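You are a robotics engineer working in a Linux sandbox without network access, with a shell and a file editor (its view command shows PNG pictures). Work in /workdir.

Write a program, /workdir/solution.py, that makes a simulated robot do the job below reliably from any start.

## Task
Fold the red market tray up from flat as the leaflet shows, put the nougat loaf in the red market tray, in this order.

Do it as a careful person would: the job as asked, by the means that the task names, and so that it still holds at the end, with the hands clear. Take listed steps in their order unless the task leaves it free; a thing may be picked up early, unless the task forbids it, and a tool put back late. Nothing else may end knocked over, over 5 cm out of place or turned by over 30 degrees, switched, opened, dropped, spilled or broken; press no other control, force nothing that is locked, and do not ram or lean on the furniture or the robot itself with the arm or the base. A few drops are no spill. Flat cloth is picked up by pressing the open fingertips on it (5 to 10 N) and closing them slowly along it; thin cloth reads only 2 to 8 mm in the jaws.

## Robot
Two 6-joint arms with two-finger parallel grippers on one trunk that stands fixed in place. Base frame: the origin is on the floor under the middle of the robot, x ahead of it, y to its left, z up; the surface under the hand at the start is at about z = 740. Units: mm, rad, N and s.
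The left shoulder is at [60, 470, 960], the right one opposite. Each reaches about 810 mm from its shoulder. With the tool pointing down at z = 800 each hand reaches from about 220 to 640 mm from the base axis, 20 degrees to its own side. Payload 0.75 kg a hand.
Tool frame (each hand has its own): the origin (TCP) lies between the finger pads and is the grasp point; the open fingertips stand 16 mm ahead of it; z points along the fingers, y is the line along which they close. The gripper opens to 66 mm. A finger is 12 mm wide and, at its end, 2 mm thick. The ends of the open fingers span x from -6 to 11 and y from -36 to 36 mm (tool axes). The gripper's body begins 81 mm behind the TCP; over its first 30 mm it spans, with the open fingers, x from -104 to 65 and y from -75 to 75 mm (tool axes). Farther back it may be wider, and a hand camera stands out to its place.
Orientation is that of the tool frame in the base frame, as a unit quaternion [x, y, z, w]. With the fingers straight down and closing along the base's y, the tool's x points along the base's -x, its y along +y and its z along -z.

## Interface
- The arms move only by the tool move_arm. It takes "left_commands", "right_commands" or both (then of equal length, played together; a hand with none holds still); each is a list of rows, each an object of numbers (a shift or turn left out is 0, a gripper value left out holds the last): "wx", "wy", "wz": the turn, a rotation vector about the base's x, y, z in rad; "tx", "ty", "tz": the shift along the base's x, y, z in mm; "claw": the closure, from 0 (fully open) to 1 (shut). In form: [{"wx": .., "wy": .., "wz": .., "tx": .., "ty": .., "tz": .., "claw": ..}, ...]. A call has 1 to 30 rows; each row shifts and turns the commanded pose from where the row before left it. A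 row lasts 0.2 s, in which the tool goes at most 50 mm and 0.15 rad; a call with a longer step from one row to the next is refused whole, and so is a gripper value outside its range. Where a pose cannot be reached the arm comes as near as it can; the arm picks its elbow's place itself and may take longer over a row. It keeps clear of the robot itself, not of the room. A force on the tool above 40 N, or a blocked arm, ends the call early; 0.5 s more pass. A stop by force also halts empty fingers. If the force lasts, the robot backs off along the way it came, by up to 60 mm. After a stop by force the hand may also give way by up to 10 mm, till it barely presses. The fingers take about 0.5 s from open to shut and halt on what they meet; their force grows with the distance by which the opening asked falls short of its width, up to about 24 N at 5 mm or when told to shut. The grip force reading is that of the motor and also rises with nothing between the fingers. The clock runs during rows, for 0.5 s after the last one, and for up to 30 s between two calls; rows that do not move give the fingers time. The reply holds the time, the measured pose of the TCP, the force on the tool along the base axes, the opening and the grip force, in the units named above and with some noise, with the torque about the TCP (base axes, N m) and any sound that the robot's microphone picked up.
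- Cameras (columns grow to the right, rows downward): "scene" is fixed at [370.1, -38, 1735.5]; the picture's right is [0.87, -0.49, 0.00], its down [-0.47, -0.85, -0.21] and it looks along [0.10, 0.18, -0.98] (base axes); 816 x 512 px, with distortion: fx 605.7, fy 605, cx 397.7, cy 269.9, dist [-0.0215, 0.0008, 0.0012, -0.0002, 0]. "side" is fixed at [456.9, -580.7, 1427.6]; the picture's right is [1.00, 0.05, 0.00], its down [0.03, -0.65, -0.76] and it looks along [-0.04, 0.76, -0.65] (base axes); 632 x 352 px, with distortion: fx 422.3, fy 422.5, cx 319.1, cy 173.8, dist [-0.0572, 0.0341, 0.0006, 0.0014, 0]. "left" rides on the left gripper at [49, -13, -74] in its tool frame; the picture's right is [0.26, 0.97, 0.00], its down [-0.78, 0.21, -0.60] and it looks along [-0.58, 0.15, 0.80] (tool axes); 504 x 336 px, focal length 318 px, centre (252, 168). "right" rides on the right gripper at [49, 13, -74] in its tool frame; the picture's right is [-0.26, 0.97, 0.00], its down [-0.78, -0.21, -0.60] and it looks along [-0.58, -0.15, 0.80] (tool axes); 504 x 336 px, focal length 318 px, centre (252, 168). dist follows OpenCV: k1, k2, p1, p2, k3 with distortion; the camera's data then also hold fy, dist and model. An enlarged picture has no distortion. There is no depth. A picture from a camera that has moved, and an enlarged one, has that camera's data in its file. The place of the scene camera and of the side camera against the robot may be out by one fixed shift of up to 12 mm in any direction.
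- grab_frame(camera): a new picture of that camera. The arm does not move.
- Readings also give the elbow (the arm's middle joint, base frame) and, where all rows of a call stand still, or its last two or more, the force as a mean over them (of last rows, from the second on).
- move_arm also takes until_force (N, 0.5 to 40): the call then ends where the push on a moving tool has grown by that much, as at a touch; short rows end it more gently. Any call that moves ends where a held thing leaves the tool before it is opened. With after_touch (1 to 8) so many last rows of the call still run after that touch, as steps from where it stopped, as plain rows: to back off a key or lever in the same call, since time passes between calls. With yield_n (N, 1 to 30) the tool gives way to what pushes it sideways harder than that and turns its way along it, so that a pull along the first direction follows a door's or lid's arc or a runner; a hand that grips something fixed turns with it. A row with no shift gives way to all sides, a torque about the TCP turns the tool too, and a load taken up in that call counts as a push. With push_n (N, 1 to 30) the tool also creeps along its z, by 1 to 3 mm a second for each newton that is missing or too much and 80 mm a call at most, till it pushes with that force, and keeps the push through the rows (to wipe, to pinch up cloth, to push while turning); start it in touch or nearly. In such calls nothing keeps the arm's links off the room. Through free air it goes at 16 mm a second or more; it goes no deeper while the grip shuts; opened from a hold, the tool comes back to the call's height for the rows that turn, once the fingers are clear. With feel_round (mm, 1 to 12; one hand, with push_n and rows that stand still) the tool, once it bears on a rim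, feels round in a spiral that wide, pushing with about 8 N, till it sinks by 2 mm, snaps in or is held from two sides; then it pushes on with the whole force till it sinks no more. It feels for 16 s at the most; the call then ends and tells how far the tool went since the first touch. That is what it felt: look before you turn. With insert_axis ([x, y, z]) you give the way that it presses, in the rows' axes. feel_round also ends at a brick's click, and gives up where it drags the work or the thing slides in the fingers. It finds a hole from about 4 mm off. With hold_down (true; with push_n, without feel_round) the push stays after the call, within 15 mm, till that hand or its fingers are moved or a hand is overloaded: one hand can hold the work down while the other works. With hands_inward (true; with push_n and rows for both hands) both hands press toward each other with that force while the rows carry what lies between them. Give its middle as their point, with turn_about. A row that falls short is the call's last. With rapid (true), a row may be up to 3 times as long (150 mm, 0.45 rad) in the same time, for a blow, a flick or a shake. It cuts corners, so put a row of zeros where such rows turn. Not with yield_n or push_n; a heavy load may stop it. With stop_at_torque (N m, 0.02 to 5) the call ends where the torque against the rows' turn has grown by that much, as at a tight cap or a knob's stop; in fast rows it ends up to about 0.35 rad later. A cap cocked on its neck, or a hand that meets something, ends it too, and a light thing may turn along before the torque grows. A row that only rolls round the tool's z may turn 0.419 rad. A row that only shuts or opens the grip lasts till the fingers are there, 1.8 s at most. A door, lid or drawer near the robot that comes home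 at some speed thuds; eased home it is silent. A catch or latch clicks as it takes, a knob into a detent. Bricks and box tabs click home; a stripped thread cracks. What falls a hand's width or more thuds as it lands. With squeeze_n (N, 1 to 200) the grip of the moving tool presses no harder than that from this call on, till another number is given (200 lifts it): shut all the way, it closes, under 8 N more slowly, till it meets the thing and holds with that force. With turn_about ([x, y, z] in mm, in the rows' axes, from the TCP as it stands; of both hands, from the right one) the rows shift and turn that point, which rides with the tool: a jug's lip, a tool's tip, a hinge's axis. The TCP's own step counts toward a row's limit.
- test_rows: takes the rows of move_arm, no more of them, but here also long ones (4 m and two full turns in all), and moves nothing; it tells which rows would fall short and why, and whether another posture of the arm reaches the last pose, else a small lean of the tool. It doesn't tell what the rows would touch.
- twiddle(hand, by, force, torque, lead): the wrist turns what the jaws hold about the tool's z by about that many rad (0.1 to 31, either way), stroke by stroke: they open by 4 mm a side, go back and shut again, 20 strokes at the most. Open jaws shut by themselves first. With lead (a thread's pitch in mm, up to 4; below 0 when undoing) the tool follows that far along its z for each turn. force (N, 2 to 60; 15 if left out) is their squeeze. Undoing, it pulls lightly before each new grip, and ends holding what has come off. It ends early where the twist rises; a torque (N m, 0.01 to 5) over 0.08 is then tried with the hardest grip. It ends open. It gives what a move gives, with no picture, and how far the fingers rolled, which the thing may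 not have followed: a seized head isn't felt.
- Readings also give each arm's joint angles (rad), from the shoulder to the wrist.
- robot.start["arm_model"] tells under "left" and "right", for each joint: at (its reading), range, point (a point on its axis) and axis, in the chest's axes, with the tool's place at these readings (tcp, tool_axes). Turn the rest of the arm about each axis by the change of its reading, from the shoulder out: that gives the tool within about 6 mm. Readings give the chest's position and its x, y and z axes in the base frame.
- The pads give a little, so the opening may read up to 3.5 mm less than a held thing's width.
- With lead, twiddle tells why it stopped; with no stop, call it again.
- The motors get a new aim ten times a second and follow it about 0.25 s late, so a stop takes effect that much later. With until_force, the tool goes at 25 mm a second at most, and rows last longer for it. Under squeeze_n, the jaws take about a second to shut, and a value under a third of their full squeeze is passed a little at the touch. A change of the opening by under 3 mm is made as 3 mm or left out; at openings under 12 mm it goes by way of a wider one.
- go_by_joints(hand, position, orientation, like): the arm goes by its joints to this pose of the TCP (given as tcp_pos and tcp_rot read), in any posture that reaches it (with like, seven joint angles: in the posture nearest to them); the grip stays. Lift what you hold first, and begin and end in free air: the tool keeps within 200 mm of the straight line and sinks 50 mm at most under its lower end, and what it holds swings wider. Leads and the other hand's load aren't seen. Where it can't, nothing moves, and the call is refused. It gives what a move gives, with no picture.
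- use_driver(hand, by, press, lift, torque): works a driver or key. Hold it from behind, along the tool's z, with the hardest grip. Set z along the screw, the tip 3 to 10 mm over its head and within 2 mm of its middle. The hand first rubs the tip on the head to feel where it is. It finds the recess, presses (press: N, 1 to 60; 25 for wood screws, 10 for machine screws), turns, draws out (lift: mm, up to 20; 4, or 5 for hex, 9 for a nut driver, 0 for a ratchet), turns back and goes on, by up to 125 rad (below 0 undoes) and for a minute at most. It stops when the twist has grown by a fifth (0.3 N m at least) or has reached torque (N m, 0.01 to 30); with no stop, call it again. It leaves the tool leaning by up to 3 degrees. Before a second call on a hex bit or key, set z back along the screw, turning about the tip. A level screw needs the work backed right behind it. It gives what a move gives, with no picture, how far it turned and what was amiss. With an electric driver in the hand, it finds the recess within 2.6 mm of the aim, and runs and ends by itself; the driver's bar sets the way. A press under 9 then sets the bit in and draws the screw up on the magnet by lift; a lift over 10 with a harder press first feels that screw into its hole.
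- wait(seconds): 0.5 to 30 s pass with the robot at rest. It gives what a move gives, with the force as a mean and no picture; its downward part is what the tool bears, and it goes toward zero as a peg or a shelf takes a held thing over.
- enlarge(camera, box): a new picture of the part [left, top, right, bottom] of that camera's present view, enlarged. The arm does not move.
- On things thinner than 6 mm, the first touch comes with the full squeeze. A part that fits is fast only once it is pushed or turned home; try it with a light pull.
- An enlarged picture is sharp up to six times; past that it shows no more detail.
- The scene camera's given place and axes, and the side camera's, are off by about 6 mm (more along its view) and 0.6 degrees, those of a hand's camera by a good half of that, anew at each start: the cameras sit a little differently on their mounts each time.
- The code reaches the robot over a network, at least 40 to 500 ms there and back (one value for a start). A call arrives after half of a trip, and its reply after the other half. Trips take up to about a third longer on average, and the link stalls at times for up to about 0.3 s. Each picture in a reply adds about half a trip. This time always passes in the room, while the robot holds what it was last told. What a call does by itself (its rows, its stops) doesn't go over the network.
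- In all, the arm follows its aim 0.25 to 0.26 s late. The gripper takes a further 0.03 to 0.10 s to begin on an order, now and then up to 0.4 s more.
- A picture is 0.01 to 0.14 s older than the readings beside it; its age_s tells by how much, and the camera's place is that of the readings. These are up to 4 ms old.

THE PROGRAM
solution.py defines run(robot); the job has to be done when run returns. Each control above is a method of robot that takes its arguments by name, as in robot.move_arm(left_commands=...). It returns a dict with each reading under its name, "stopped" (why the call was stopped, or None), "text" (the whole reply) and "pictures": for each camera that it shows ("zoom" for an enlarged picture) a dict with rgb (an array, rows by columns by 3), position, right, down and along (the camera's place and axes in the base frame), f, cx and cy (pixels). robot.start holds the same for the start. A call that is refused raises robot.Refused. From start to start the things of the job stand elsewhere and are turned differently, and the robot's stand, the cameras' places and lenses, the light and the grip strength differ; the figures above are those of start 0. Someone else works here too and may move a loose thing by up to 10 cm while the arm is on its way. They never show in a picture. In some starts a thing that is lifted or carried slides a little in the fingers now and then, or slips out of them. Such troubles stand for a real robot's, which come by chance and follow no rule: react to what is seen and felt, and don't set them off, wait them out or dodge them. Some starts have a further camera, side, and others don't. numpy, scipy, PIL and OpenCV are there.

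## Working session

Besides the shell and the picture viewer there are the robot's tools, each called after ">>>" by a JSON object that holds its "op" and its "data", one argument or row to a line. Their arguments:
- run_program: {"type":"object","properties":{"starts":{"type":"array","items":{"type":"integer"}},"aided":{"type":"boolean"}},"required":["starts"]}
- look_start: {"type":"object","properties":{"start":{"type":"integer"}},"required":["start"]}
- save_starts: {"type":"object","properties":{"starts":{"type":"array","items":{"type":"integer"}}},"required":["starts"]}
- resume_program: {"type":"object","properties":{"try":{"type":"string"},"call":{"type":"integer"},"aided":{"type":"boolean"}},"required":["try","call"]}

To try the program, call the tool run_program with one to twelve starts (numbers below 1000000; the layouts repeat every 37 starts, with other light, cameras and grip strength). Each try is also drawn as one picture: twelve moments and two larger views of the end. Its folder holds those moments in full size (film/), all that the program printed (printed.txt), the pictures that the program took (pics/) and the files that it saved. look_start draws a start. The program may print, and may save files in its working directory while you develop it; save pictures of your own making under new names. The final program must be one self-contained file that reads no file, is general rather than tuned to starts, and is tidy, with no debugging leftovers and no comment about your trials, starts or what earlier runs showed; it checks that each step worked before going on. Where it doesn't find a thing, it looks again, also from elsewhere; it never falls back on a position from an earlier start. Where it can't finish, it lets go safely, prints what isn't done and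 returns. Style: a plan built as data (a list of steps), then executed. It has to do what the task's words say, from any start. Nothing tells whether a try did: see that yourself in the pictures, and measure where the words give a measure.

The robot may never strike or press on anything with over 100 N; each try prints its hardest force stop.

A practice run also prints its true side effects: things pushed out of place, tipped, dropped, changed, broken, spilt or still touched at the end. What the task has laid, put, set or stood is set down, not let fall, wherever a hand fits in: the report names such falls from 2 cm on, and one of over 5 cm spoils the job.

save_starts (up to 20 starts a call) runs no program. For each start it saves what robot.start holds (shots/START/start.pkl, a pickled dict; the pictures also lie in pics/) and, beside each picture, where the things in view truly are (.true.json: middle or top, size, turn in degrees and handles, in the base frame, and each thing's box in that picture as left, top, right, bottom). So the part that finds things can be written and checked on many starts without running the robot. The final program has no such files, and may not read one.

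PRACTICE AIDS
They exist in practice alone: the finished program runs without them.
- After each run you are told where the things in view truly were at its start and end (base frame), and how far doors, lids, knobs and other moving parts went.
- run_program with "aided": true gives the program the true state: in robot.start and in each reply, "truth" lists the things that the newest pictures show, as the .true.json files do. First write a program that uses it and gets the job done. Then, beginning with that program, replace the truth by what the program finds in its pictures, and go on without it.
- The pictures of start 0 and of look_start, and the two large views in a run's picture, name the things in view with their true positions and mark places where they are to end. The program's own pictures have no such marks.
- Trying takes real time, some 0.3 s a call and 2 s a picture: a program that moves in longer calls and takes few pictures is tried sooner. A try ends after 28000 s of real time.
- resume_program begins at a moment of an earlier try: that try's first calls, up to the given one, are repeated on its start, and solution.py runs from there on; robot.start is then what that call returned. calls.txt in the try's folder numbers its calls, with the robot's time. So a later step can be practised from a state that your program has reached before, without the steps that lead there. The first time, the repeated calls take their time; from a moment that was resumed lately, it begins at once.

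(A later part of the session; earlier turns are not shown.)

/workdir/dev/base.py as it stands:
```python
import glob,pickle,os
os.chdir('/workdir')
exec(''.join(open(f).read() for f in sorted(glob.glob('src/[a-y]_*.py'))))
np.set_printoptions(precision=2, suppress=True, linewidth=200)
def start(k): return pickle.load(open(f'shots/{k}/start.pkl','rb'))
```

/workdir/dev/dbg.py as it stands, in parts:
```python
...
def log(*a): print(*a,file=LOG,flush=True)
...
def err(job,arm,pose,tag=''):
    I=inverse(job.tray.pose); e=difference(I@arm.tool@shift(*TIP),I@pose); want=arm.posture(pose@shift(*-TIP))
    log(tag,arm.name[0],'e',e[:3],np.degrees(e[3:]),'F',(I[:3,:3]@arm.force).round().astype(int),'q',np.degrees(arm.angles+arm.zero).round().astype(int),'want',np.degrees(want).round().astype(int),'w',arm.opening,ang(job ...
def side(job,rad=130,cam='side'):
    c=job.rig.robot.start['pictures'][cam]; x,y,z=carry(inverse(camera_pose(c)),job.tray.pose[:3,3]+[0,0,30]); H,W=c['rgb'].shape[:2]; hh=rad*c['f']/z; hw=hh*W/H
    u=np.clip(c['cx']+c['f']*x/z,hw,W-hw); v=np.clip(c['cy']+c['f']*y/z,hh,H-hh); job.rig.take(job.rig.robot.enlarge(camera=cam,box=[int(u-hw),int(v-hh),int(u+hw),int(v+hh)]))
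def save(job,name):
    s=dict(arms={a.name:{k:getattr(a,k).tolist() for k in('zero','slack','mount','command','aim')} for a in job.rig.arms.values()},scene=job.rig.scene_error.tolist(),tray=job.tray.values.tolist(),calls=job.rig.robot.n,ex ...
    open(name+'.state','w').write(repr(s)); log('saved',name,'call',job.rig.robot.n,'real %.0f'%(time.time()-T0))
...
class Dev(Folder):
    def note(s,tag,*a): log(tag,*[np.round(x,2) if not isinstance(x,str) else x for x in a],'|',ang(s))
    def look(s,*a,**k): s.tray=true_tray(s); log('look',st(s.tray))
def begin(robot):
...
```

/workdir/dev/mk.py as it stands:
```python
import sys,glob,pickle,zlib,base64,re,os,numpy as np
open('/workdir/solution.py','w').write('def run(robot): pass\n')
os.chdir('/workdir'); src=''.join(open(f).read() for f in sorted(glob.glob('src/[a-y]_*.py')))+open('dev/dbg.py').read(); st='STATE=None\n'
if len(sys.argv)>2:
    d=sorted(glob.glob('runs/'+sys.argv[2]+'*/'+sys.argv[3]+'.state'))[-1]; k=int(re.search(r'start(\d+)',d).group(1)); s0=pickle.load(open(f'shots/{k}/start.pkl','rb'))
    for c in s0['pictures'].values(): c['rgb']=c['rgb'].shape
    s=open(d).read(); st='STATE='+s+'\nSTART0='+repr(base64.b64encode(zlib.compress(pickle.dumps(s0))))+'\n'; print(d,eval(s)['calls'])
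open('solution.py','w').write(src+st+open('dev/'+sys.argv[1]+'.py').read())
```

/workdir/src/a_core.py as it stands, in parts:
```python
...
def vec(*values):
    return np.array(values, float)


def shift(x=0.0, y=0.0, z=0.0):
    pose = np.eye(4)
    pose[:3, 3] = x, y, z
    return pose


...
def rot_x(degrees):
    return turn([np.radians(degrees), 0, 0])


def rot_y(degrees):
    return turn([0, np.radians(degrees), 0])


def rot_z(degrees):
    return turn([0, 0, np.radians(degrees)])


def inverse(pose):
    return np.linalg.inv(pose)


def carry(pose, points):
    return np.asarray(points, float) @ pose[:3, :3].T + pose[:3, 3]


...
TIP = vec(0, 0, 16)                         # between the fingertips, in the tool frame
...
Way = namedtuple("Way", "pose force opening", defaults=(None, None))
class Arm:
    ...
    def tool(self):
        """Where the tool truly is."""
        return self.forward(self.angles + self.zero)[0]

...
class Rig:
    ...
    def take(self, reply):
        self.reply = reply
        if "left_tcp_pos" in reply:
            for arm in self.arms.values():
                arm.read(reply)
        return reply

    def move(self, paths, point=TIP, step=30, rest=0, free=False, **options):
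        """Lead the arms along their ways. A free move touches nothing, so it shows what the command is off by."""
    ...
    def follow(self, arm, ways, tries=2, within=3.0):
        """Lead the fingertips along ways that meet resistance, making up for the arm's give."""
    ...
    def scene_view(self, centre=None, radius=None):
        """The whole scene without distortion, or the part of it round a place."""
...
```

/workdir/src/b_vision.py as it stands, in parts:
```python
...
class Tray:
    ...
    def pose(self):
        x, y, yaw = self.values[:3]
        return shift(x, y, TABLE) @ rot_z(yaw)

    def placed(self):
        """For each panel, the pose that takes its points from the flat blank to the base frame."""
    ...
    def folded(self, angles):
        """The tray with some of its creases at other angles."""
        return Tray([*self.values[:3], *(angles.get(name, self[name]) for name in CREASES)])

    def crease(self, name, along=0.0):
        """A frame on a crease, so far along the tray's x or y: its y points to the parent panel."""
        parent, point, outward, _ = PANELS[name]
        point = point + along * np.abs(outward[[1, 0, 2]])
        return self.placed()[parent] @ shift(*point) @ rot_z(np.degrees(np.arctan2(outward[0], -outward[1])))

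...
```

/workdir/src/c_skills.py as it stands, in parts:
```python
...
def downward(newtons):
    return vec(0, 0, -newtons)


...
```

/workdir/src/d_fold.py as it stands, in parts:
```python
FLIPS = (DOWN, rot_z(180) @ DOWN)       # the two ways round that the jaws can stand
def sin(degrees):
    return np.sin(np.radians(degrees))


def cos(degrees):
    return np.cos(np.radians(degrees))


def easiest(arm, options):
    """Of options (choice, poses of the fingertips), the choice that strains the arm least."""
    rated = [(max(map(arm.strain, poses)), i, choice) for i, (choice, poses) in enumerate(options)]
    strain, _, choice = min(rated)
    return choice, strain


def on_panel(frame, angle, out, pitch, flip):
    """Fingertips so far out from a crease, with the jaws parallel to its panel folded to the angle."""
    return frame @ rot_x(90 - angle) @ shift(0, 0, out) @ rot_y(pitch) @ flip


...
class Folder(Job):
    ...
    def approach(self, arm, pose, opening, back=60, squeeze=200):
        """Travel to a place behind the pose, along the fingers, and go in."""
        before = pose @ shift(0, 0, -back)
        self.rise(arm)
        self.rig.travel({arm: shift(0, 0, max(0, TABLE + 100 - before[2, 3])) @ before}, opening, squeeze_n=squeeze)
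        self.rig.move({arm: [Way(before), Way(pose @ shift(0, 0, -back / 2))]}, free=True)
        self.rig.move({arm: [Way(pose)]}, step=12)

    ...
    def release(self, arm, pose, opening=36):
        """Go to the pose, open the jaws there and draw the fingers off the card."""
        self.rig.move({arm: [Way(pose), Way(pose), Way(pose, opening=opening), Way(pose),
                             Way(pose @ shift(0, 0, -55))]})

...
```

```bash
cd /workdir && cat > dev/e29.py <<'E'
def roll(job,arm,holder,g2,end):
    rig=job.rig; tray=job.tray; F=tray.pose@rot_z(90-90*end); o0=tray['outer',end]
    def push(o,r=38,off=1,lean=45,w=66):
        return F@shift(90.5+r*cos(o)+off*sin(o),0,1+r*sin(o)-off*cos(o))@rot_y(lean)@shift(-w/2,0,0)@rot_z(90),w
    def tips(d,lean,s=26):
        Q=carry(inverse(F)@tray.folded({('outer',end):90,('top',end):90,('inner',end):d-90}).placed()['inner',end],vec(end*(142+s),0,0))
        w=(92-Q[0])/cos(lean)
        return F@shift(*Q)@rot_y(lean)@shift(w/2,0,0)@rot_z(90),w
    A=[push(o0,38,10),push(40),push(50),push(60)]; B=[push(o) for o in (70,80,90)]+[tips(d,l) for d,l in((69,45),(95,35),(115,25),(135,14),(155,5),(170,0),(180,0))]
    flip,strain=easiest(arm,((f,[p@f for p,w in A+B]) for f in FLIPS)); job.note('roll',strain)
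    job.approach(arm,A[0][0]@flip,66)
    for way,miss in rig.follow(arm,[Way(p@flip,None,w) for p,w in A[1:]]): err(job,arm,way.pose,'w%.0f'%way.opening)
    rig.move({holder:[Way(g2,downward(5))]},rest=2); job.look()
    for way,miss in rig.follow(arm,[Way(p@flip,None,w) for p,w in B]): err(job,arm,way.pose,'w%.0f'%way.opening)
    p=way.pose; job.extra=job.extra[:2]+[p.tolist()]; save(job,'rolled')
    for sq in(4,8,14): rig.move({arm:[Way(p,opening=0)]},rest=5,squeeze_n=sq); err(job,arm,p,'squeezed')
    side(job,100)
def run(robot):
    job=begin(robot); rig,arm=job.rig,job.left; job.look(); R=job.right
    grip=np.array(job.extra[1]); fr=job.tray.crease(('wall',-1)); g2=fr@rot_x(-12)@inverse(fr)@grip; job.extra[1]=g2.tolist()
    roll(job,arm,R,g2,-1); save(job,'squeezed')
    job.release(arm,arm.tool@shift(*TIP),20); job.look(); job.release(R,g2,20); job.look(); job.rig.scene_view(job.tray.pose[:3,3],200); save(job,'end1')
E
python3 dev/mk.py e29 046 flap
```

```text
runs/046_start1/flap.state 205
```

>>> {"op": "resume_program", "data": {
  "try": "046_start1",
  "call": 205,
  "aided": true
}}

```text
start 1: the program ran to its end; ended at 569 s after 30 calls; force stops 0; side effects: none; picture: runs/049_start1/film.png
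truly, at the start (base frame, mm): red market tray middle [423.0, 8.0, 741.0], turned 100.0 degrees; nougat loaf middle [489.0, -341.0, 757.0], turned -178.0 degrees; red market tray inside top [419.0, 7.0, 742.0], turned 100.0 degrees; red market tray right back ear middle [331.0, 104.0, 741.0], turned to 0.0 degrees (shut 90.0, open 0.0); red market tray right outer wall middle [403.0, 121.0, 741.0], turned to 0.0 degrees (shut 90.0, open 0.0); red market tray right wall top middle [398.0, 146.0, 741.0], turned to -0.0 degrees (shut 90.0, open 0.0); red market tray right inner wall middle [394.0, 171.0, 741.0], turned to -0.0 degrees (shut 90.0, open 0.0); red market tray back wall middle [348.0, -5.0, 741.0], turned to -0.0 degrees (shut 90.0, open 0.0); red market tray right front ear middle [476.0, 130.0, 741.0], turned to 0.0 degrees (shut 90.0, open 0.0); red market tray front wall middle [497.0, 21.0, 741.0], turned to -0.0 degrees (shut 90.0, open 0.0); red market tray left back ear middle [370.0, -114.0, 741.0], turned to 0.0 degrees (shut 90.0, open 0.0); red market tray left inner wall middle [452.0, -155.0, 741.0], turned to -0.0 degrees (shut 90.0, open 0.0); red market tray left wall top middle [448.0, -130.0, 741.0], turned to -0.0 degrees (shut 90.0, open 0.0); red market tray left outer wall middle [443.0, -105.0, 741.0], turned to 0.0 degrees (shut 90.0, open 0.0); red market tray left front ear middle [515.0, -88.0, 741.0], turned to -0.0 degrees (shut 90.0, open 0.0); leaflet middle [714.0, 13.0, 873.0], turned -74.0 degrees
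truly, at the end (base frame, mm): red market tray middle [385.0, 118.0, 741.0], turned -94.0 degrees; nougat loaf middle [489.0, -341.0, 757.0], turned -178.0 degrees; red market tray inside top [389.0, 118.0, 742.0], turned -94.0 degrees; red market tray left wall top middle [391.0, 209.0, 789.0], turned to 63.8 degrees (shut 90.0, open 0.0); red market tray left inner wall middle [390.0, 189.0, 777.0], turned to 65.0 degrees (shut 90.0, open 0.0); red market tray left back ear middle [424.0, 204.0, 766.0], turned to 88.7 degrees (shut 90.0, open 0.0); red market tray left outer wall middle [391.0, 210.0, 765.0], turned to 86.3 degrees (shut 90.0, open 0.0); red market tray right front ear middle [325.0, 12.0, 763.0], turned to 9.8 degrees (shut 90.0, open 0.0); red market tray left front ear middle [358.0, 209.0, 766.0], turned to 88.7 degrees (shut 90.0, open 0.0); red market tray front wall middle [329.0, 122.0, 764.0], turned to 81.2 degrees (shut 90.0, open 0.0); red market tray right outer wall middle [377.0, 4.0, 741.0], turned to 0.9 degrees (shut 90.0, open 0.0); red market tray back wall middle [440.0, 114.0, 764.0], turned to 81.1 degrees (shut 90.0, open 0.0); red market tray right wall top middle [375.0, -22.0, 742.0], turned to 0.7 degrees (shut 90.0, open 0.0); red market tray right back ear middle [432.0, 4.0, 763.0], turned to 0.3 degrees (shut 90.0, open 0.0); red market tray right inner wall middle [373.0, -47.0, 743.0], turned to 0.2 degrees (shut 90.0, open 0.0); leaflet middle [714.0, 14.0, 873.0], turned -74.0 degrees
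truly, parts that move: red market tray right back ear turns from 90 (shut) to 0 (open) degrees: 0 at the start, 0 to 0.3 on the way, 0.3 at the end; red market tray right outer wall turns from 90 (shut) to 0 (open) degrees: 0 at the start, 0 to 1.2 on the way, 0.9 at the end; red market tray right wall top turns from 90 (shut) to 0 (open) degrees: -0 at the start, -0 to 0.8 on the way, 0.7 at the end; red market tray right inner wall turns from 90 (shut) to 0 (open) degrees: -0 at the start, -0 to 0.3 on the way, 0.2 at the end; red market tray back wall turns from 90 (shut) to 0 (open) degrees: -0 at the start, -0 to 81.1 on the way, 81.1 at the end; red market tray right front ear turns from 90 (shut) to 0 (open) degrees: 0 at the start, 0 to 9.8 on the way, 9.8 at the end; red market tray front wall turns from 90 (shut) to 0 (open) degrees: -0 at the start, -0 to 91.8 on the way, 81.2 at the end; red market tray left back ear turns from 90 (shut) to 0 (open) degrees: 0 at the start, 0 to 107.6 on the way, 88.7 at the end
```

```bash
cd /workdir && dev/C | grep -v 'stops so far'
```

```text
runs/049_start1/
look w+=74 e-+=76 w-=78 e+-=10 e--=71 o-=29 t-=90 i-=-21
roll 0.58 | w+=74 e-+=76 w-=78 e+-=10 e--=71 o-=29 t-=90 i-=-21
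w66 l e [-1.8 -0.3  0. ] [ 0.1  0.1 -0.1] F [ 0  0 -4] w 65.9 w+=74 e-+=76 w-=78 e+-=10 e--=73 o-=42 t-=89 i-=-21
w66 l e [-1.8 -0.   0.2] [-0.2  0.2  0. ] F [ 0 -1 -5] w 65.9 w+=74 e-+=76 w-=78 e+-=10 e--=78 o-=51 t-=89 i-=-21
w66 l e [-0.9  1.   0.1] [-0.1 -0.2  0.4] F [-2 -1 -4] w 65.9 w+=72 e-+=79 w-=78 e+-=10 e--=82 o-=62 t-=89 i-=-21
look w+=72 e-+=79 w-=88 e+-=10 e--=87 o-=63 t-=89 i-=-21
w66 l e [-2.8  1.7  0. ] [-0.  -0.1  0.2] F [-1  0 -5] w 65.9 w+=71 e-+=81 w-=88 e+-=10 e--=88 o-=68 t-=89 i-=-21 tilt1
w66 l e [-1.9  2.2 -0.1] [ 0.2 -0.   0.3] F [ 0  2 -3] w 65.9 w+=71 e-+=82 w-=88 e+-=10 e--=88 o-=70 t-=89 i-=-21 tilt1
w66 l e [-1.   1.3  0.2] [-0.  -0.   0.3] F [-1  0 -4] w 65.9 w+=71 e-+=90 w-=88 e+-=10 e--=89 o-=82 t-=85 i-=-21 tilt1
w66 l e [-1.5  1.4 -0.7] [0.1 0.3 0.1] F [-4 -4  2] w 65.9 w+=71 e-+=106 w-=89 e+-=10 e--=90 o-=90 t-=77 i-=-21 tilt1
w42 l e [1.3 1.1 1.6] [ 0.2 -0.2  0.3] F [-2  3  5] w 42.6 w+=72 e-+=108 w-=89 e+-=10 e--=90 o-=90 t-=74 i-=-5
w39 l e [-1.1  1.7  3.2] [ 0.3  0.  -0. ] F [-5 -3  2] w 33.0 w+=72 e-+=104 w-=89 e+-=10 e--=91 o-=90 t-=44 i-=56
w39 l e [1.6 1.7 1.2] [ 0.3 -0.3 -0. ] F [-4  0  6] w 39.1 w+=72 e-+=104 w-=89 e+-=10 e--=90 o-=90 t-=50 i-=48
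w33 l e [1.2 1.  3.7] [ 0.2 -0.2  0.4] F [-2  0  2] w 31.9 w+=72 e-+=97 w-=90 e+-=10 e--=90 o-=90 t-=25 i-=89
w33 l e [0.9 0.8 1. ] [ 0.2  0.1 -0.3] F [-2 -2  9] w 31.4 w+=72 e-+=95 w-=90 e+-=10 e--=90 o-=90 t-=22 i-=97
w26 l e [ 1.2  1.  -1.1] [-0.1  0.1 -0.3] F [-3  0 10] w 26.2 w+=73 e-+=89 w-=90 e+-=10 e--=89 o-=89 t-=29 i-=107
w18 l e [2.2 1.1 1.1] [ 0.1 -0.5  0.1] F [-4 -3 10] w 19.6 w+=73 e-+=89 w-=90 e+-=10 e--=90 o-=90 t-=35 i-=114
   TEXT 224 stopped in row 1 (left hand): the held thing left the tool; the commanded pose is now the measured one
w11 l e [ 1.  -0.4  0.6] [ 0.5 -0.1  0.2] F [2 8 6] w 12.7 w+=75 e-+=90 w-=90 e+-=10 e--=90 o-=90 t-=46 i-=118
   TEXT 226 stopped in row 1 (left hand): the held thing left the tool; the commanded pose is now the measured one
w7 l e [-0.3 -3.7 -0.2] [-0.5  0.  -0.2] F [-2 -1  2] w 8.3 w+=77 e-+=90 w-=90 e+-=10 e--=90 o-=90 t-=52 i-=121
w7 l e [ 0.3 -1.5 -0.2] [-0.4  0.1 -0.4] F [-4 -4  1] w 8.1 w+=78 e-+=90 w-=90 e+-=10 e--=90 o-=90 t-=54 i-=121
saved rolled call 228 real 32
squeezed l e [1.7 4.1 3.8] [ 0.4 -0.6 -0.2] F [ 0  0 -5] w 7.1 w+=79 e-+=90 w-=92 e+-=10 e--=90 o-=90 t-=57 i-=120 tilt3
squeezed l e [1.4 5.1 4.8] [ 0.6 -0.2 -0.3] F [ 0  0 -5] w 6.4 w+=80 e-+=90 w-=92 e+-=10 e--=90 o-=90 t-=60 i-=118 tilt3
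squeezed l e [1.7 6.4 5.3] [ 0.8 -0.5 -0.3] F [ 3  2 -3] w 5.6 w+=81 e-+=90 w-=92 e+-=10 e--=90 o-=90 t-=61 i-=119 tilt3
saved squeezed call 232 real 39
look w+=81 e-+=89 w-=89 e+-=10 e--=89 o-=86 t-=64 i-=66
look w+=81 e-+=89 w-=81 e+-=10 e--=89 o-=86 t-=64 i-=65
saved end1 call 235 real 44
```

```bash
cd /workdir && cat > dev/e30.py <<'E'
def run(robot):
    job=begin(robot); rig,arm=job.rig,job.left; job.look(); R=job.right
    p=np.array(job.extra[2]); g2=np.array(job.extra[1])
    rig.move({arm:[Way(p,downward(2),0)]},rest=3,squeeze_n=5); err(job,arm,p,'light')
    for i in range(2): rig.take(rig.robot.wait(seconds=6)); err(job,arm,p,'wait')
    for i in range(3):
        rig.move({arm:[Way(p,downward(2),14)]},rest=4); err(job,arm,p,'open')
        rig.move({arm:[Way(p,downward(2),0)]},rest=8); err(job,arm,p,'shut')
    job.release(R,g2,24); job.look()
    wall=('wall',1); fr=job.tray.crease(wall,70)
    def options():
        for flip in FLIPS:
            for pitch in (30,40,48):
                ps=[on_panel(fr,a,28,-pitch,flip) for a in (job.tray[wall],94)]
                yield ps,ps
    ps,strain=easiest(R,options()); log('far',strain)
    job.approach(R,ps[0],26); rig.move({R:[Way(ps[0],opening=0)]*3+[Way(ps[1])]},rest=3); err(job,R,ps[1],'upright')
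    for i in range(2):
        rig.move({arm:[Way(p,downward(2),14)]},rest=4); err(job,arm,p,'open')
        rig.move({arm:[Way(p,downward(2),0)]},rest=8,squeeze_n=5); err(job,arm,p,'shut')
    side(job,100); save(job,'far')
    job.release(arm,p,20); job.look(); job.release(R,ps[1],20); job.look(); save(job,'end1')
E
python3 dev/mk.py e30 049 squeezed
```

```text
runs/049_start1/squeezed.state 232
```

>>> {"op": "resume_program", "data": {
  "try": "049_start1",
  "call": 232,
  "aided": true
}}

```text
start 1: the program ran to its end; ended at 630 s after 23 calls; force stops 0; side effects: none; picture: runs/050_start1/film.png
truly, at the start (base frame, mm): red market tray middle [423.0, 8.0, 741.0], turned 100.0 degrees; nougat loaf middle [489.0, -341.0, 757.0], turned -178.0 degrees; red market tray inside top [419.0, 7.0, 742.0], turned 100.0 degrees; red market tray right back ear middle [331.0, 104.0, 741.0], turned to 0.0 degrees (shut 90.0, open 0.0); red market tray right outer wall middle [403.0, 121.0, 741.0], turned to 0.0 degrees (shut 90.0, open 0.0); red market tray right wall top middle [398.0, 146.0, 741.0], turned to -0.0 degrees (shut 90.0, open 0.0); red market tray right inner wall middle [394.0, 171.0, 741.0], turned to -0.0 degrees (shut 90.0, open 0.0); red market tray back wall middle [348.0, -5.0, 741.0], turned to -0.0 degrees (shut 90.0, open 0.0); red market tray right front ear middle [476.0, 130.0, 741.0], turned to 0.0 degrees (shut 90.0, open 0.0); red market tray front wall middle [497.0, 21.0, 741.0], turned to -0.0 degrees (shut 90.0, open 0.0); red market tray left back ear middle [370.0, -114.0, 741.0], turned to 0.0 degrees (shut 90.0, open 0.0); red market tray left inner wall middle [452.0, -155.0, 741.0], turned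 to -0.0 degrees (shut 90.0, open 0.0); red market tray left wall top middle [448.0, -130.0, 741.0], turned to -0.0 degrees (shut 90.0, open 0.0); red market tray left outer wall middle [443.0, -105.0, 741.0], turned to 0.0 degrees (shut 90.0, open 0.0); red market tray left front ear middle [515.0, -88.0, 741.0], turned to -0.0 degrees (shut 90.0, open 0.0); leaflet middle [714.0, 13.0, 873.0], turned -74.0 degrees
truly, at the end (base frame, mm): red market tray middle [392.0, 115.0, 741.0], turned -95.0 degrees; nougat loaf middle [489.0, -341.0, 757.0], turned -178.0 degrees; red market tray inside top [396.0, 114.0, 742.0], turned -95.0 degrees; red market tray left wall top middle [400.0, 203.0, 788.0], turned to 85.6 degrees (shut 90.0, open 0.0); red market tray right back ear middle [434.0, 0.0, 763.0], turned to 1.1 degrees (shut 90.0, open 0.0); red market tray left inner wall middle [400.0, 200.0, 765.0], turned to 93.5 degrees (shut 90.0, open 0.0); red market tray left outer wall middle [400.0, 205.0, 765.0], turned to 89.4 degrees (shut 90.0, open 0.0); red market tray left front ear middle [368.0, 206.0, 765.0], turned to 89.4 degrees (shut 90.0, open 0.0); red market tray left back ear middle [430.0, 200.0, 763.0], turned to 89.4 degrees (shut 90.0, open 0.0); red market tray right outer wall middle [381.0, 1.0, 741.0], turned to 0.6 degrees (shut 90.0, open 0.0); red market tray right wall top middle [379.0, -25.0, 742.0], turned to 0.7 degrees (shut 90.0, open 0.0); red market tray right inner wall middle [377.0, -50.0, 742.0], turned to 0.2 degrees (shut 90.0, open 0.0); red market tray right front ear middle [331.0, 9.0, 763.0], turned to 9.9 degrees (shut 90.0, open 0.0); red market tray back wall middle [444.0, 110.0, 765.0], turned to 88.6 degrees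 (shut 90.0, open 0.0); red market tray front wall middle [337.0, 119.0, 764.0], turned to 83.6 degrees (shut 90.0, open 0.0); leaflet middle [714.0, 14.0, 873.0], turned -74.0 degrees
truly, parts that move: red market tray right back ear turns from 90 (shut) to 0 (open) degrees: 0 at the start, 0 to 4.2 on the way, 1.1 at the end; red market tray right outer wall turns from 90 (shut) to 0 (open) degrees: 0 at the start, 0 to 1 on the way, 0.6 at the end; red market tray right wall top turns from 90 (shut) to 0 (open) degrees: -0 at the start, -0 to 0.8 on the way, 0.7 at the end; red market tray right inner wall turns from 90 (shut) to 0 (open) degrees: -0 at the start, -0 to 0.3 on the way, 0.2 at the end; red market tray back wall turns from 90 (shut) to 0 (open) degrees: -0 at the start, -0 to 91.6 on the way, 88.6 at the end; red market tray right front ear turns from 90 (shut) to 0 (open) degrees: 0 at the start, 0 to 9.9 on the way, 9.9 at the end; red market tray front wall turns from 90 (shut) to 0 (open) degrees: -0 at the start, -0 to 91.8 on the way, 83.6 at the end; red market tray left back ear turns from 90 (shut) to 0 (open) degrees: 0 at the start, 0 to 107.6 on the way, 89.4 at the end
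```

```bash
cd /workdir && dev/C | grep -v 'stops so far'
```

```text
runs/050_start1/
look w+=81 e-+=90 w-=92 e+-=10 e--=90 o-=90 t-=61 i-=119
light l e [1.4 6.4 5.3] [ 0.8 -0.5 -0.1] F [-2 -2  1] w 5.7 w+=82 e-+=90 w-=92 e+-=10 e--=90 o-=90 t-=61 i-=119 tilt3
wait l e [1.5 6.1 4.6] [ 0.7 -0.5 -0.1] F [-2 -2  1] w 5.7 w+=82 e-+=90 w-=92 e+-=10 e--=90 o-=90 t-=61 i-=119 tilt3
wait l e [1.5 5.9 4.2] [ 0.7 -0.4 -0.1] F [-1 -1  1] w 5.7 w+=82 e-+=90 w-=92 e+-=10 e--=90 o-=90 t-=62 i-=118 tilt3
open l e [2.4 5.3 4.2] [ 0.7 -0.4 -0.2] F [0 0 1] w 13.9 w+=82 e-+=89 w-=89 e+-=10 e--=89 o-=89 t-=72 i-=92 tilt1
shut l e [0.1 6.9 4. ] [ 0.7 -0.4  0. ] F [-1 -1  1] w 6.0 w+=82 e-+=90 w-=89 e+-=10 e--=90 o-=90 t-=73 i-=107
open l e [1.6 6.  4.1] [ 0.6 -0.5 -0.1] F [ 0 -1  1] w 14.1 w+=82 e-+=89 w-=89 e+-=10 e--=89 o-=89 t-=75 i-=91
shut l e [-0.2  7.1  4.1] [ 0.7 -0.4  0. ] F [-2  0  1] w 6.2 w+=82 e-+=90 w-=89 e+-=10 e--=90 o-=90 t-=74 i-=106
open l e [1.2 6.2 3.8] [ 0.8 -0.4  0. ] F [1 1 1] w 14.1 w+=83 e-+=90 w-=89 e+-=10 e--=89 o-=89 t-=79 i-=100
shut l e [-0.3  7.2  3.8] [ 0.7 -0.3  0.2] F [-2 -2  0] w 6.2 w+=83 e-+=89 w-=89 e+-=10 e--=90 o-=90 t-=81 i-=100
look w+=83 e-+=89 w-=89 e+-=10 e--=90 o-=90 t-=81 i-=99
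far 0.8025628384784128
upright r e [0.8 0.4 1. ] [ 0.3  0.2 -0. ] F [-5  5 -3] w 1.3 w+=92 e++=4 e-+=90 w-=83 e+-=10 e--=89 o-=90 t-=82 i-=98
open l e [1.7 6.3 3.3] [ 0.7 -0.4 -0.2] F [0 2 0] w 14.1 w+=92 e++=4 e-+=90 w-=83 e+-=10 e--=89 o-=90 t-=83 i-=96
shut l e [0.2 7.  3.2] [ 0.6 -0.4 -0.1] F [-2 -1  0] w 6.2 w+=92 e++=4 e-+=90 w-=83 e+-=10 e--=89 o-=90 t-=84 i-=97
open l e [1.5 6.2 3.4] [ 0.7 -0.3 -0.1] F [0 0 0] w 14.1 w+=92 e++=4 e-+=90 w-=83 e+-=10 e--=89 o-=90 t-=84 i-=95 tilt1
shut l e [0.8 6.5 3.3] [ 0.6 -0.4 -0.2] F [0 0 1] w 6.2 w+=92 e++=4 e-+=90 w-=84 e+-=10 e--=89 o-=90 t-=85 i-=95 tilt1
saved far call 253 real 94
look w+=92 e++=4 e-+=90 w-=84 e+-=10 e--=89 o-=90 t-=85 i-=94
look w+=89 e-+=89 w-=84 e+-=10 e--=89 o-=89 t-=86 i-=94
saved end1 call 255 real 97
```

```bash
cd /workdir
grep -il click runs/050_start1/* ; grep -i -m3 "click\|sound" runs/050_start1/calls.txt; cat dev/t3.py dev/top.py; python3 dev/t3.py
```

```text
runs/050_start1/solution.py
exec(open('/workdir/dev/base.py').read())
import json
for k in range(37):
    d=json.load(open(f'/workdir/shots/{k}/pics/000_scene.true.json'))
    T={t['name']:t for t in (d if isinstance(d,list) else d['things'])}
    t=T.get('leaflet'); 
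    if not t: print(k,'none'); continue
    P=shift(*t['centre'])@rot_z(t['yaw']); s=np.array(t['size'])/2
    c=carry(P,[(-s[0],-s[1],0),(s[0],-s[1],0)])[:,:2]
    tr=T['red market tray']; lo=T['nougat loaf']
    print(k,t['size'],t['yaw'],c.round().tolist(),'tray',tr['centre'][:2],tr['yaw'],'loaf',lo['centre'][:2],lo['yaw'],lo['size'],[n for n in T if 'tray' not in n and n not in('leaflet','nougat loaf')])
import pickle,numpy as np,cv2,sys
from PIL import Image
ims=[]
for k in range(37):
    s=pickle.load(open(f'shots/{k}/start.pkl','rb')); c=s['pictures']['scene']
    X,Y=np.meshgrid(np.arange(900,50,-4.),np.arange(600,-500,-4.),indexing='ij')
    P=np.stack([X,Y,X*0+740],-1)-c['position']; z=P@c['along']
    u=c['cx']+c['f']*(P@c['right'])/z; v=c['cy']+c['f']*(P@c['down'])/z
    im=cv2.remap(np.ascontiguousarray(c['rgb']),u.astype('f4'),v.astype('f4'),cv2.INTER_LINEAR)
    px=lambda x,y:(int((600-y)/4),int((900-x)/4))
    cv2.rectangle(im,px(479,248),px(281,-128),(0,255,0),1); cv2.putText(im,str(k),(2,14),0,.5,(255,255,0),2)
    ims.append(cv2.resize(im,None,fx=.75,fy=.75,interpolation=cv2.INTER_AREA))
while len(ims)%7: ims.append(ims[0]*0)
Image.fromarray(np.vstack([np.hstack(ims[k:k+7]) for k in range(0,len(ims),7)])).save('dev/a.png')
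0 none
1 [420.0, 193.0, 265.0] -74.0 [[563.0, 188.0], [679.0, -215.0]] tray [423.0, 8.0] 100.0 loaf [489.0, -341.0] -178.0 [144.0, 54.0, 34.0] []
2 none
3 [420.0, 193.0, 265.0] -95.0 [[709.0, 368.0], [673.0, -51.0]] tray [466.0, 37.0] -51.0 loaf [435.0, -216.0] -169.0 [144.0, 54.0, 34.0] []
4 none
5 [420.0, 193.0, 265.0] -99.0 [[635.0, 253.0], [569.0, -162.0]] tray [321.0, 20.0] -123.0 loaf [466.0, -218.0] 158.0 [144.0, 54.0, 34.0] []
6 [420.0, 193.0, 265.0] -73.0 [[513.0, 254.0], [636.0, -148.0]] tray [328.0, 19.0] -53.0 loaf [451.0, -222.0] -77.0 [144.0, 54.0, 34.0] []
7 [420.0, 193.0, 265.0] -90.0 [[568.0, 271.0], [568.0, -149.0]] tray [392.0, 112.0] 84.0 loaf [441.0, -232.0] -27.0 [144.0, 54.0, 34.0] []
8 none
9 none
10 [420.0, 193.0, 265.0] -86.0 [[509.0, 337.0], [538.0, -82.0]] tray [281.0, 128.0] 98.0 loaf [425.0, -168.0] -6.0 [144.0, 54.0, 34.0] []
11 none
12 [420.0, 193.0, 265.0] -78.0 [[584.0, 423.0], [671.0, 13.0]] tray [376.0, 142.0] -114.0 loaf [464.0, -132.0] -154.0 [144.0, 54.0, 34.0] []
13 [420.0, 193.0, 265.0] -96.0 [[641.0, 420.0], [597.0, 2.0]] tray [453.0, 226.0] 94.0 loaf [417.0, -118.0] -123.0 [144.0, 54.0, 34.0] []
14 [420.0, 193.0, 265.0] -94.0 [[604.0, 205.0], [575.0, -214.0]] tray [383.0, 44.0] 89.0 loaf [412.0, -231.0] 118.0 [144.0, 54.0, 34.0] []
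15 none
16 [420.0, 193.0, 265.0] -77.0 [[509.0, 396.0], [603.0, -13.0]] tray [382.0, 244.0] 87.0 loaf [465.0, -109.0] 34.0 [144.0, 54.0, 34.0] []
17 none
18 [420.0, 193.0, 265.0] -81.0 [[623.0, 254.0], [689.0, -161.0]] tray [473.0, 57.0] -62.0 loaf [422.0, -140.0] -167.0 [144.0, 54.0, 34.0] []
19 [420.0, 193.0, 265.0] -84.0 [[572.0, 399.0], [616.0, -19.0]] tray [459.0, 73.0] -93.0 loaf [440.0, -218.0] 73.0 [144.0, 54.0, 34.0] []
20 [420.0, 193.0, 265.0] -95.0 [[526.0, 484.0], [490.0, 65.0]] tray [295.0, 176.0] -104.0 loaf [408.0, -107.0] -6.0 [144.0, 54.0, 34.0] []
21 none
22 none
23 [420.0, 193.0, 265.0] -93.0 [[617.0, 371.0], [595.0, -49.0]] tray [411.0, 105.0] 61.0 loaf [424.0, -120.0] -1.0 [144.0, 54.0, 34.0] []
24 none
25 [420.0, 193.0, 265.0] -87.0 [[667.0, 227.0], [689.0, -193.0]] tray [443.0, 285.0] 132.0 loaf [445.0, -241.0] 144.0 [144.0, 54.0, 34.0] []
26 none
27 [420.0, 193.0, 265.0] -90.0 [[588.0, 449.0], [588.0, 29.0]] tray [411.0, 106.0] -105.0 loaf [494.0, -146.0] 50.0 [144.0, 54.0, 34.0] []
28 none
29 [420.0, 193.0, 265.0] -103.0 [[686.0, 360.0], [592.0, -49.0]] tray [362.0, 38.0] 42.0 loaf [421.0, -206.0] 105.0 [144.0, 54.0, 34.0] []
30 [420.0, 193.0, 265.0] -79.0 [[577.0, 442.0], [657.0, 29.0]] tray [476.0, 214.0] 108.0 loaf [420.0, -169.0] 17.0 [144.0, 54.0, 34.0] []
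31 [420.0, 193.0, 265.0] -80.0 [[460.0, 325.0], [533.0, -89.0]] tray [303.0, 160.0] 92.0 loaf [395.0, -249.0] -75.0 [144.0, 54.0, 34.0] []
32 none
33 none
34 [420.0, 193.0, 265.0] -103.0 [[671.0, 363.0], [577.0, -46.0]] tray [435.0, 42.0] -107.0 loaf [479.0, -307.0] -102.0 [144.0, 54.0, 34.0] []
35 [420.0, 193.0, 265.0] -96.0 [[681.0, 503.0], [637.0, 85.0]] tray [520.0, 212.0] -88.0 loaf [432.0, -51.0] 165.0 [144.0, 54.0, 34.0] []
36 nonegrep: runs/050_start1/film: Is a directory
grep: runs/050_start1/pics: Is a directory
```

```bash
cd /workdir && cat > dev/top.py <<'E'
import pickle,numpy as np,cv2,sys
from PIL import Image
ims=[]
for k in eval(sys.argv[1]):
    s=pickle.load(open(f'shots/{k}/start.pkl','rb')); c=s['pictures']['scene']
    X,Y=np.meshgrid(np.arange(900,100,-3.),np.arange(600,-550,-3.),indexing='ij')
    P=np.stack([X,Y,X*0+740],-1)-c['position']; z=P@c['along']
    u=c['cx']+c['f']*(P@c['right'])/z; v=c['cy']+c['f']*(P@c['down'])/z
    im=cv2.remap(np.ascontiguousarray(c['rgb']),u.astype('f4'),v.astype('f4'),cv2.INTER_LINEAR)
    px=lambda x,y:(int((600-y)/3),int((900-x)/3))
    for x in(200,300,400,500,600):
        for y in range(-400,500,100): cv2.circle(im,px(x,y),2 if y==0 else 1,(0,255,0),-1)
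    cv2.putText(im,str(k)+('s' if 'side' in s['pictures'] else ''),(2,16),0,.6,(255,255,0),2)
    ims.append(im)
while len(ims)%5: ims.append(ims[0]*0)
Image.fromarray(np.vstack([np.hstack(ims[k:k+5]) for k in range(0,len(ims),5)])).save(sys.argv[2])
E
python3 dev/top.py 'range(0,20)' dev/a.png; python3 dev/top.py 'range(20,37)' dev/b.png
```

```text
(no output)
```

View /workdir/dev/a.png

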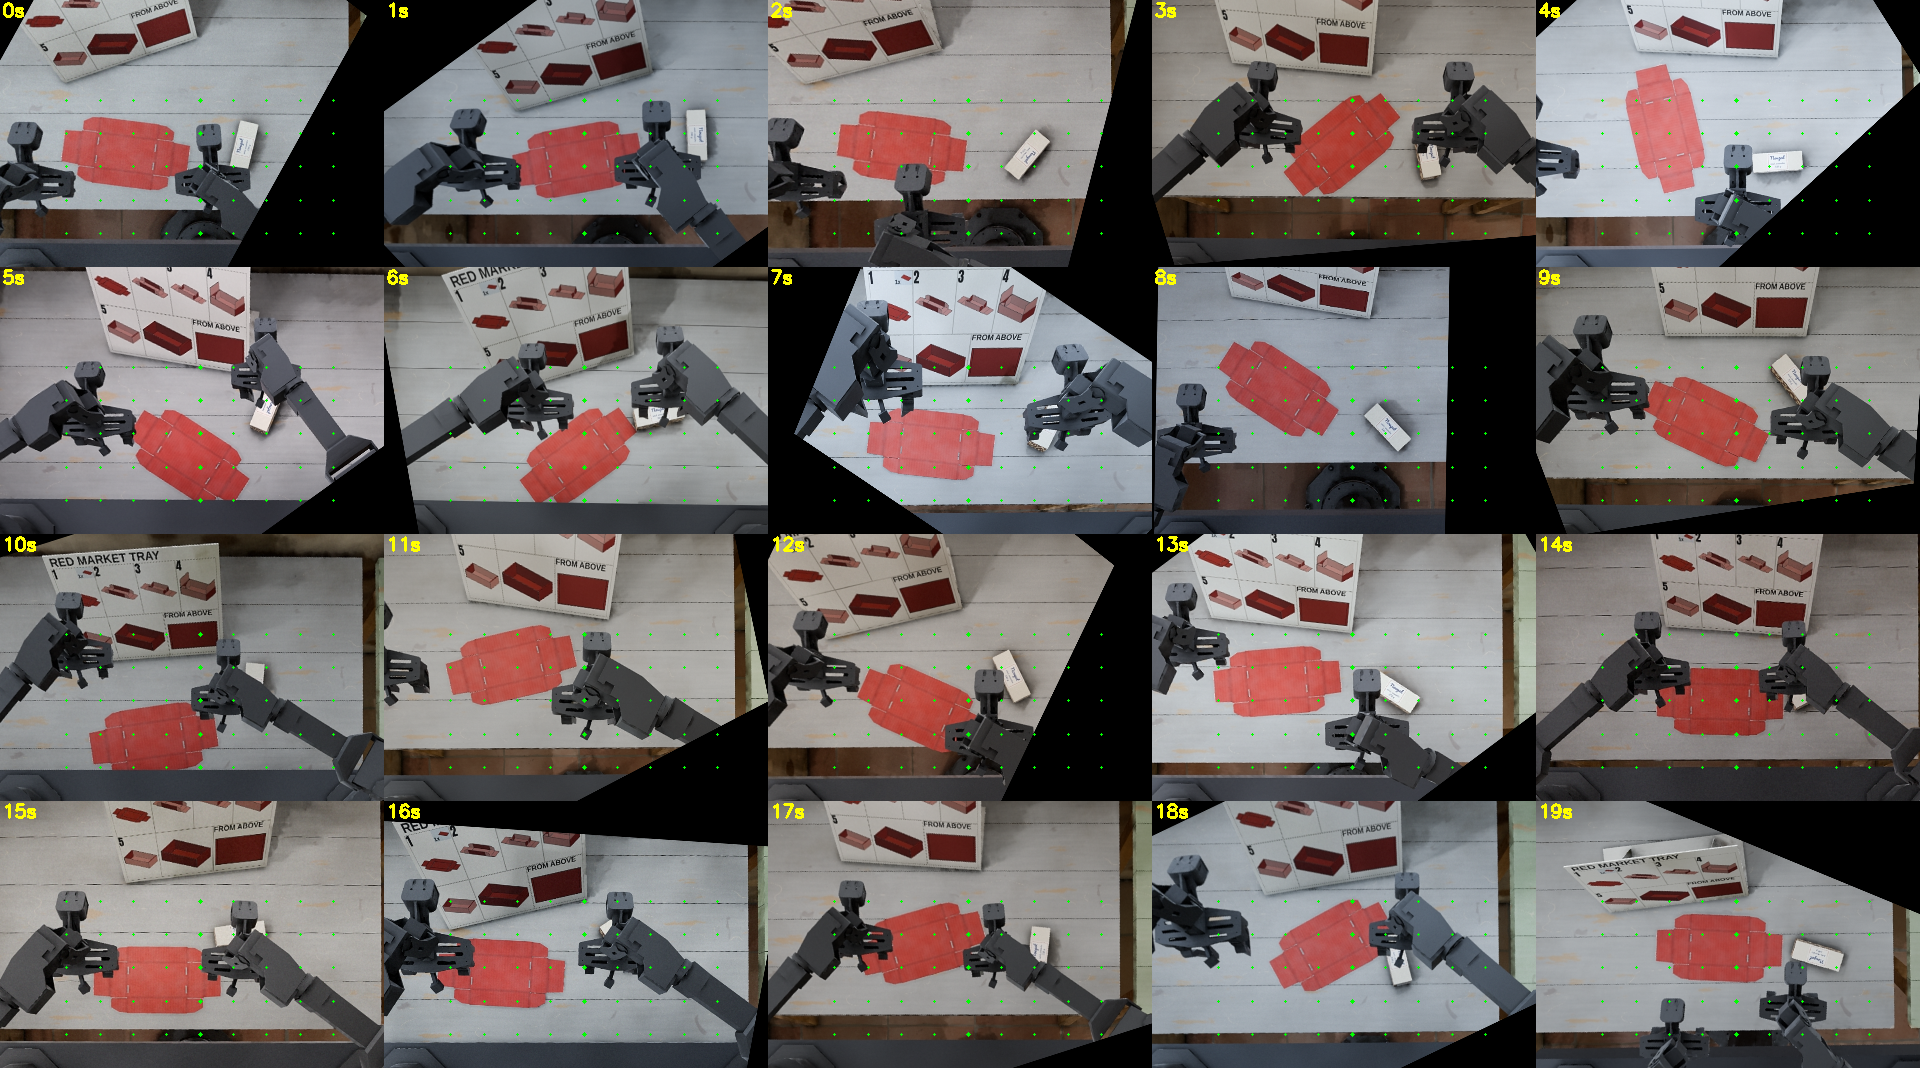

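View /workdir/dev/b.png

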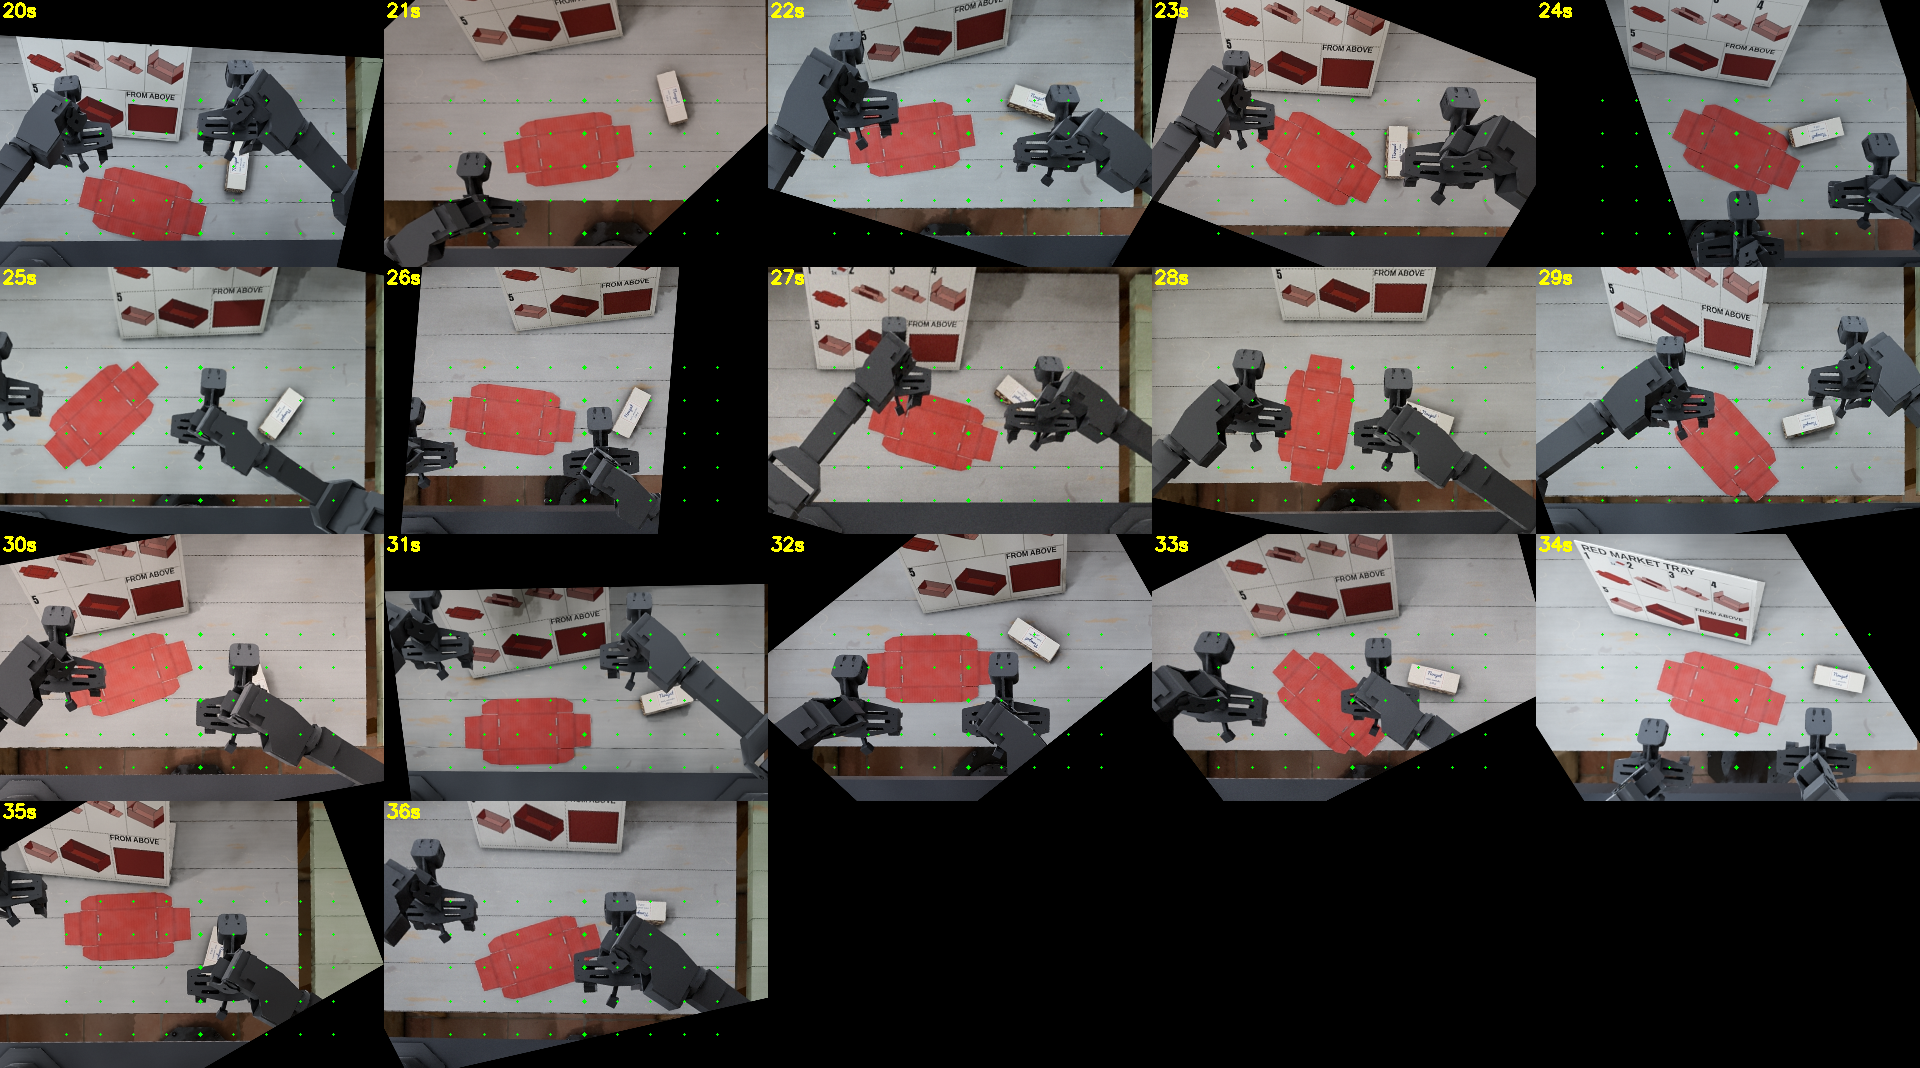

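```bash
cd /workdir && ls runs/049_start1/pics runs/050_start1/pics runs/050_start1/film | head -40; python3 - <<'E'
from PIL import Image
import glob
a=[Image.open(f).convert('RGB') for f in sorted(glob.glob('runs/049_start1/pics/*.png'))+sorted(glob.glob('runs/050_start1/pics/*.png'))]
print([i.size for i in a])
W=Image.new('RGB',(1640,1030))
for k,i in enumerate(a[-4:]): W.paste(i,(k%2*820,k//2*515))
W.save('dev/a.png')
E
```

```text
runs/049_start1/pics:
256_zoom.json
256_zoom.png
284_zoom.json
284_zoom.png
287_zoom.json
287_zoom.png

runs/050_start1/film:
00_522s.png
01_522s.png
02_552s.png
03_552s.png
04_552s.png
05_581s.png
06_581s.png
07_612s.png
08_612s.png
09_612s.png
10_630s.png
11_630s.png

runs/050_start1/pics:
285_zoom.json
285_zoom.png
308_zoom.json
308_zoom.png
[(632, 351), (632, 351), (816, 510), (632, 351), (632, 351)]
```

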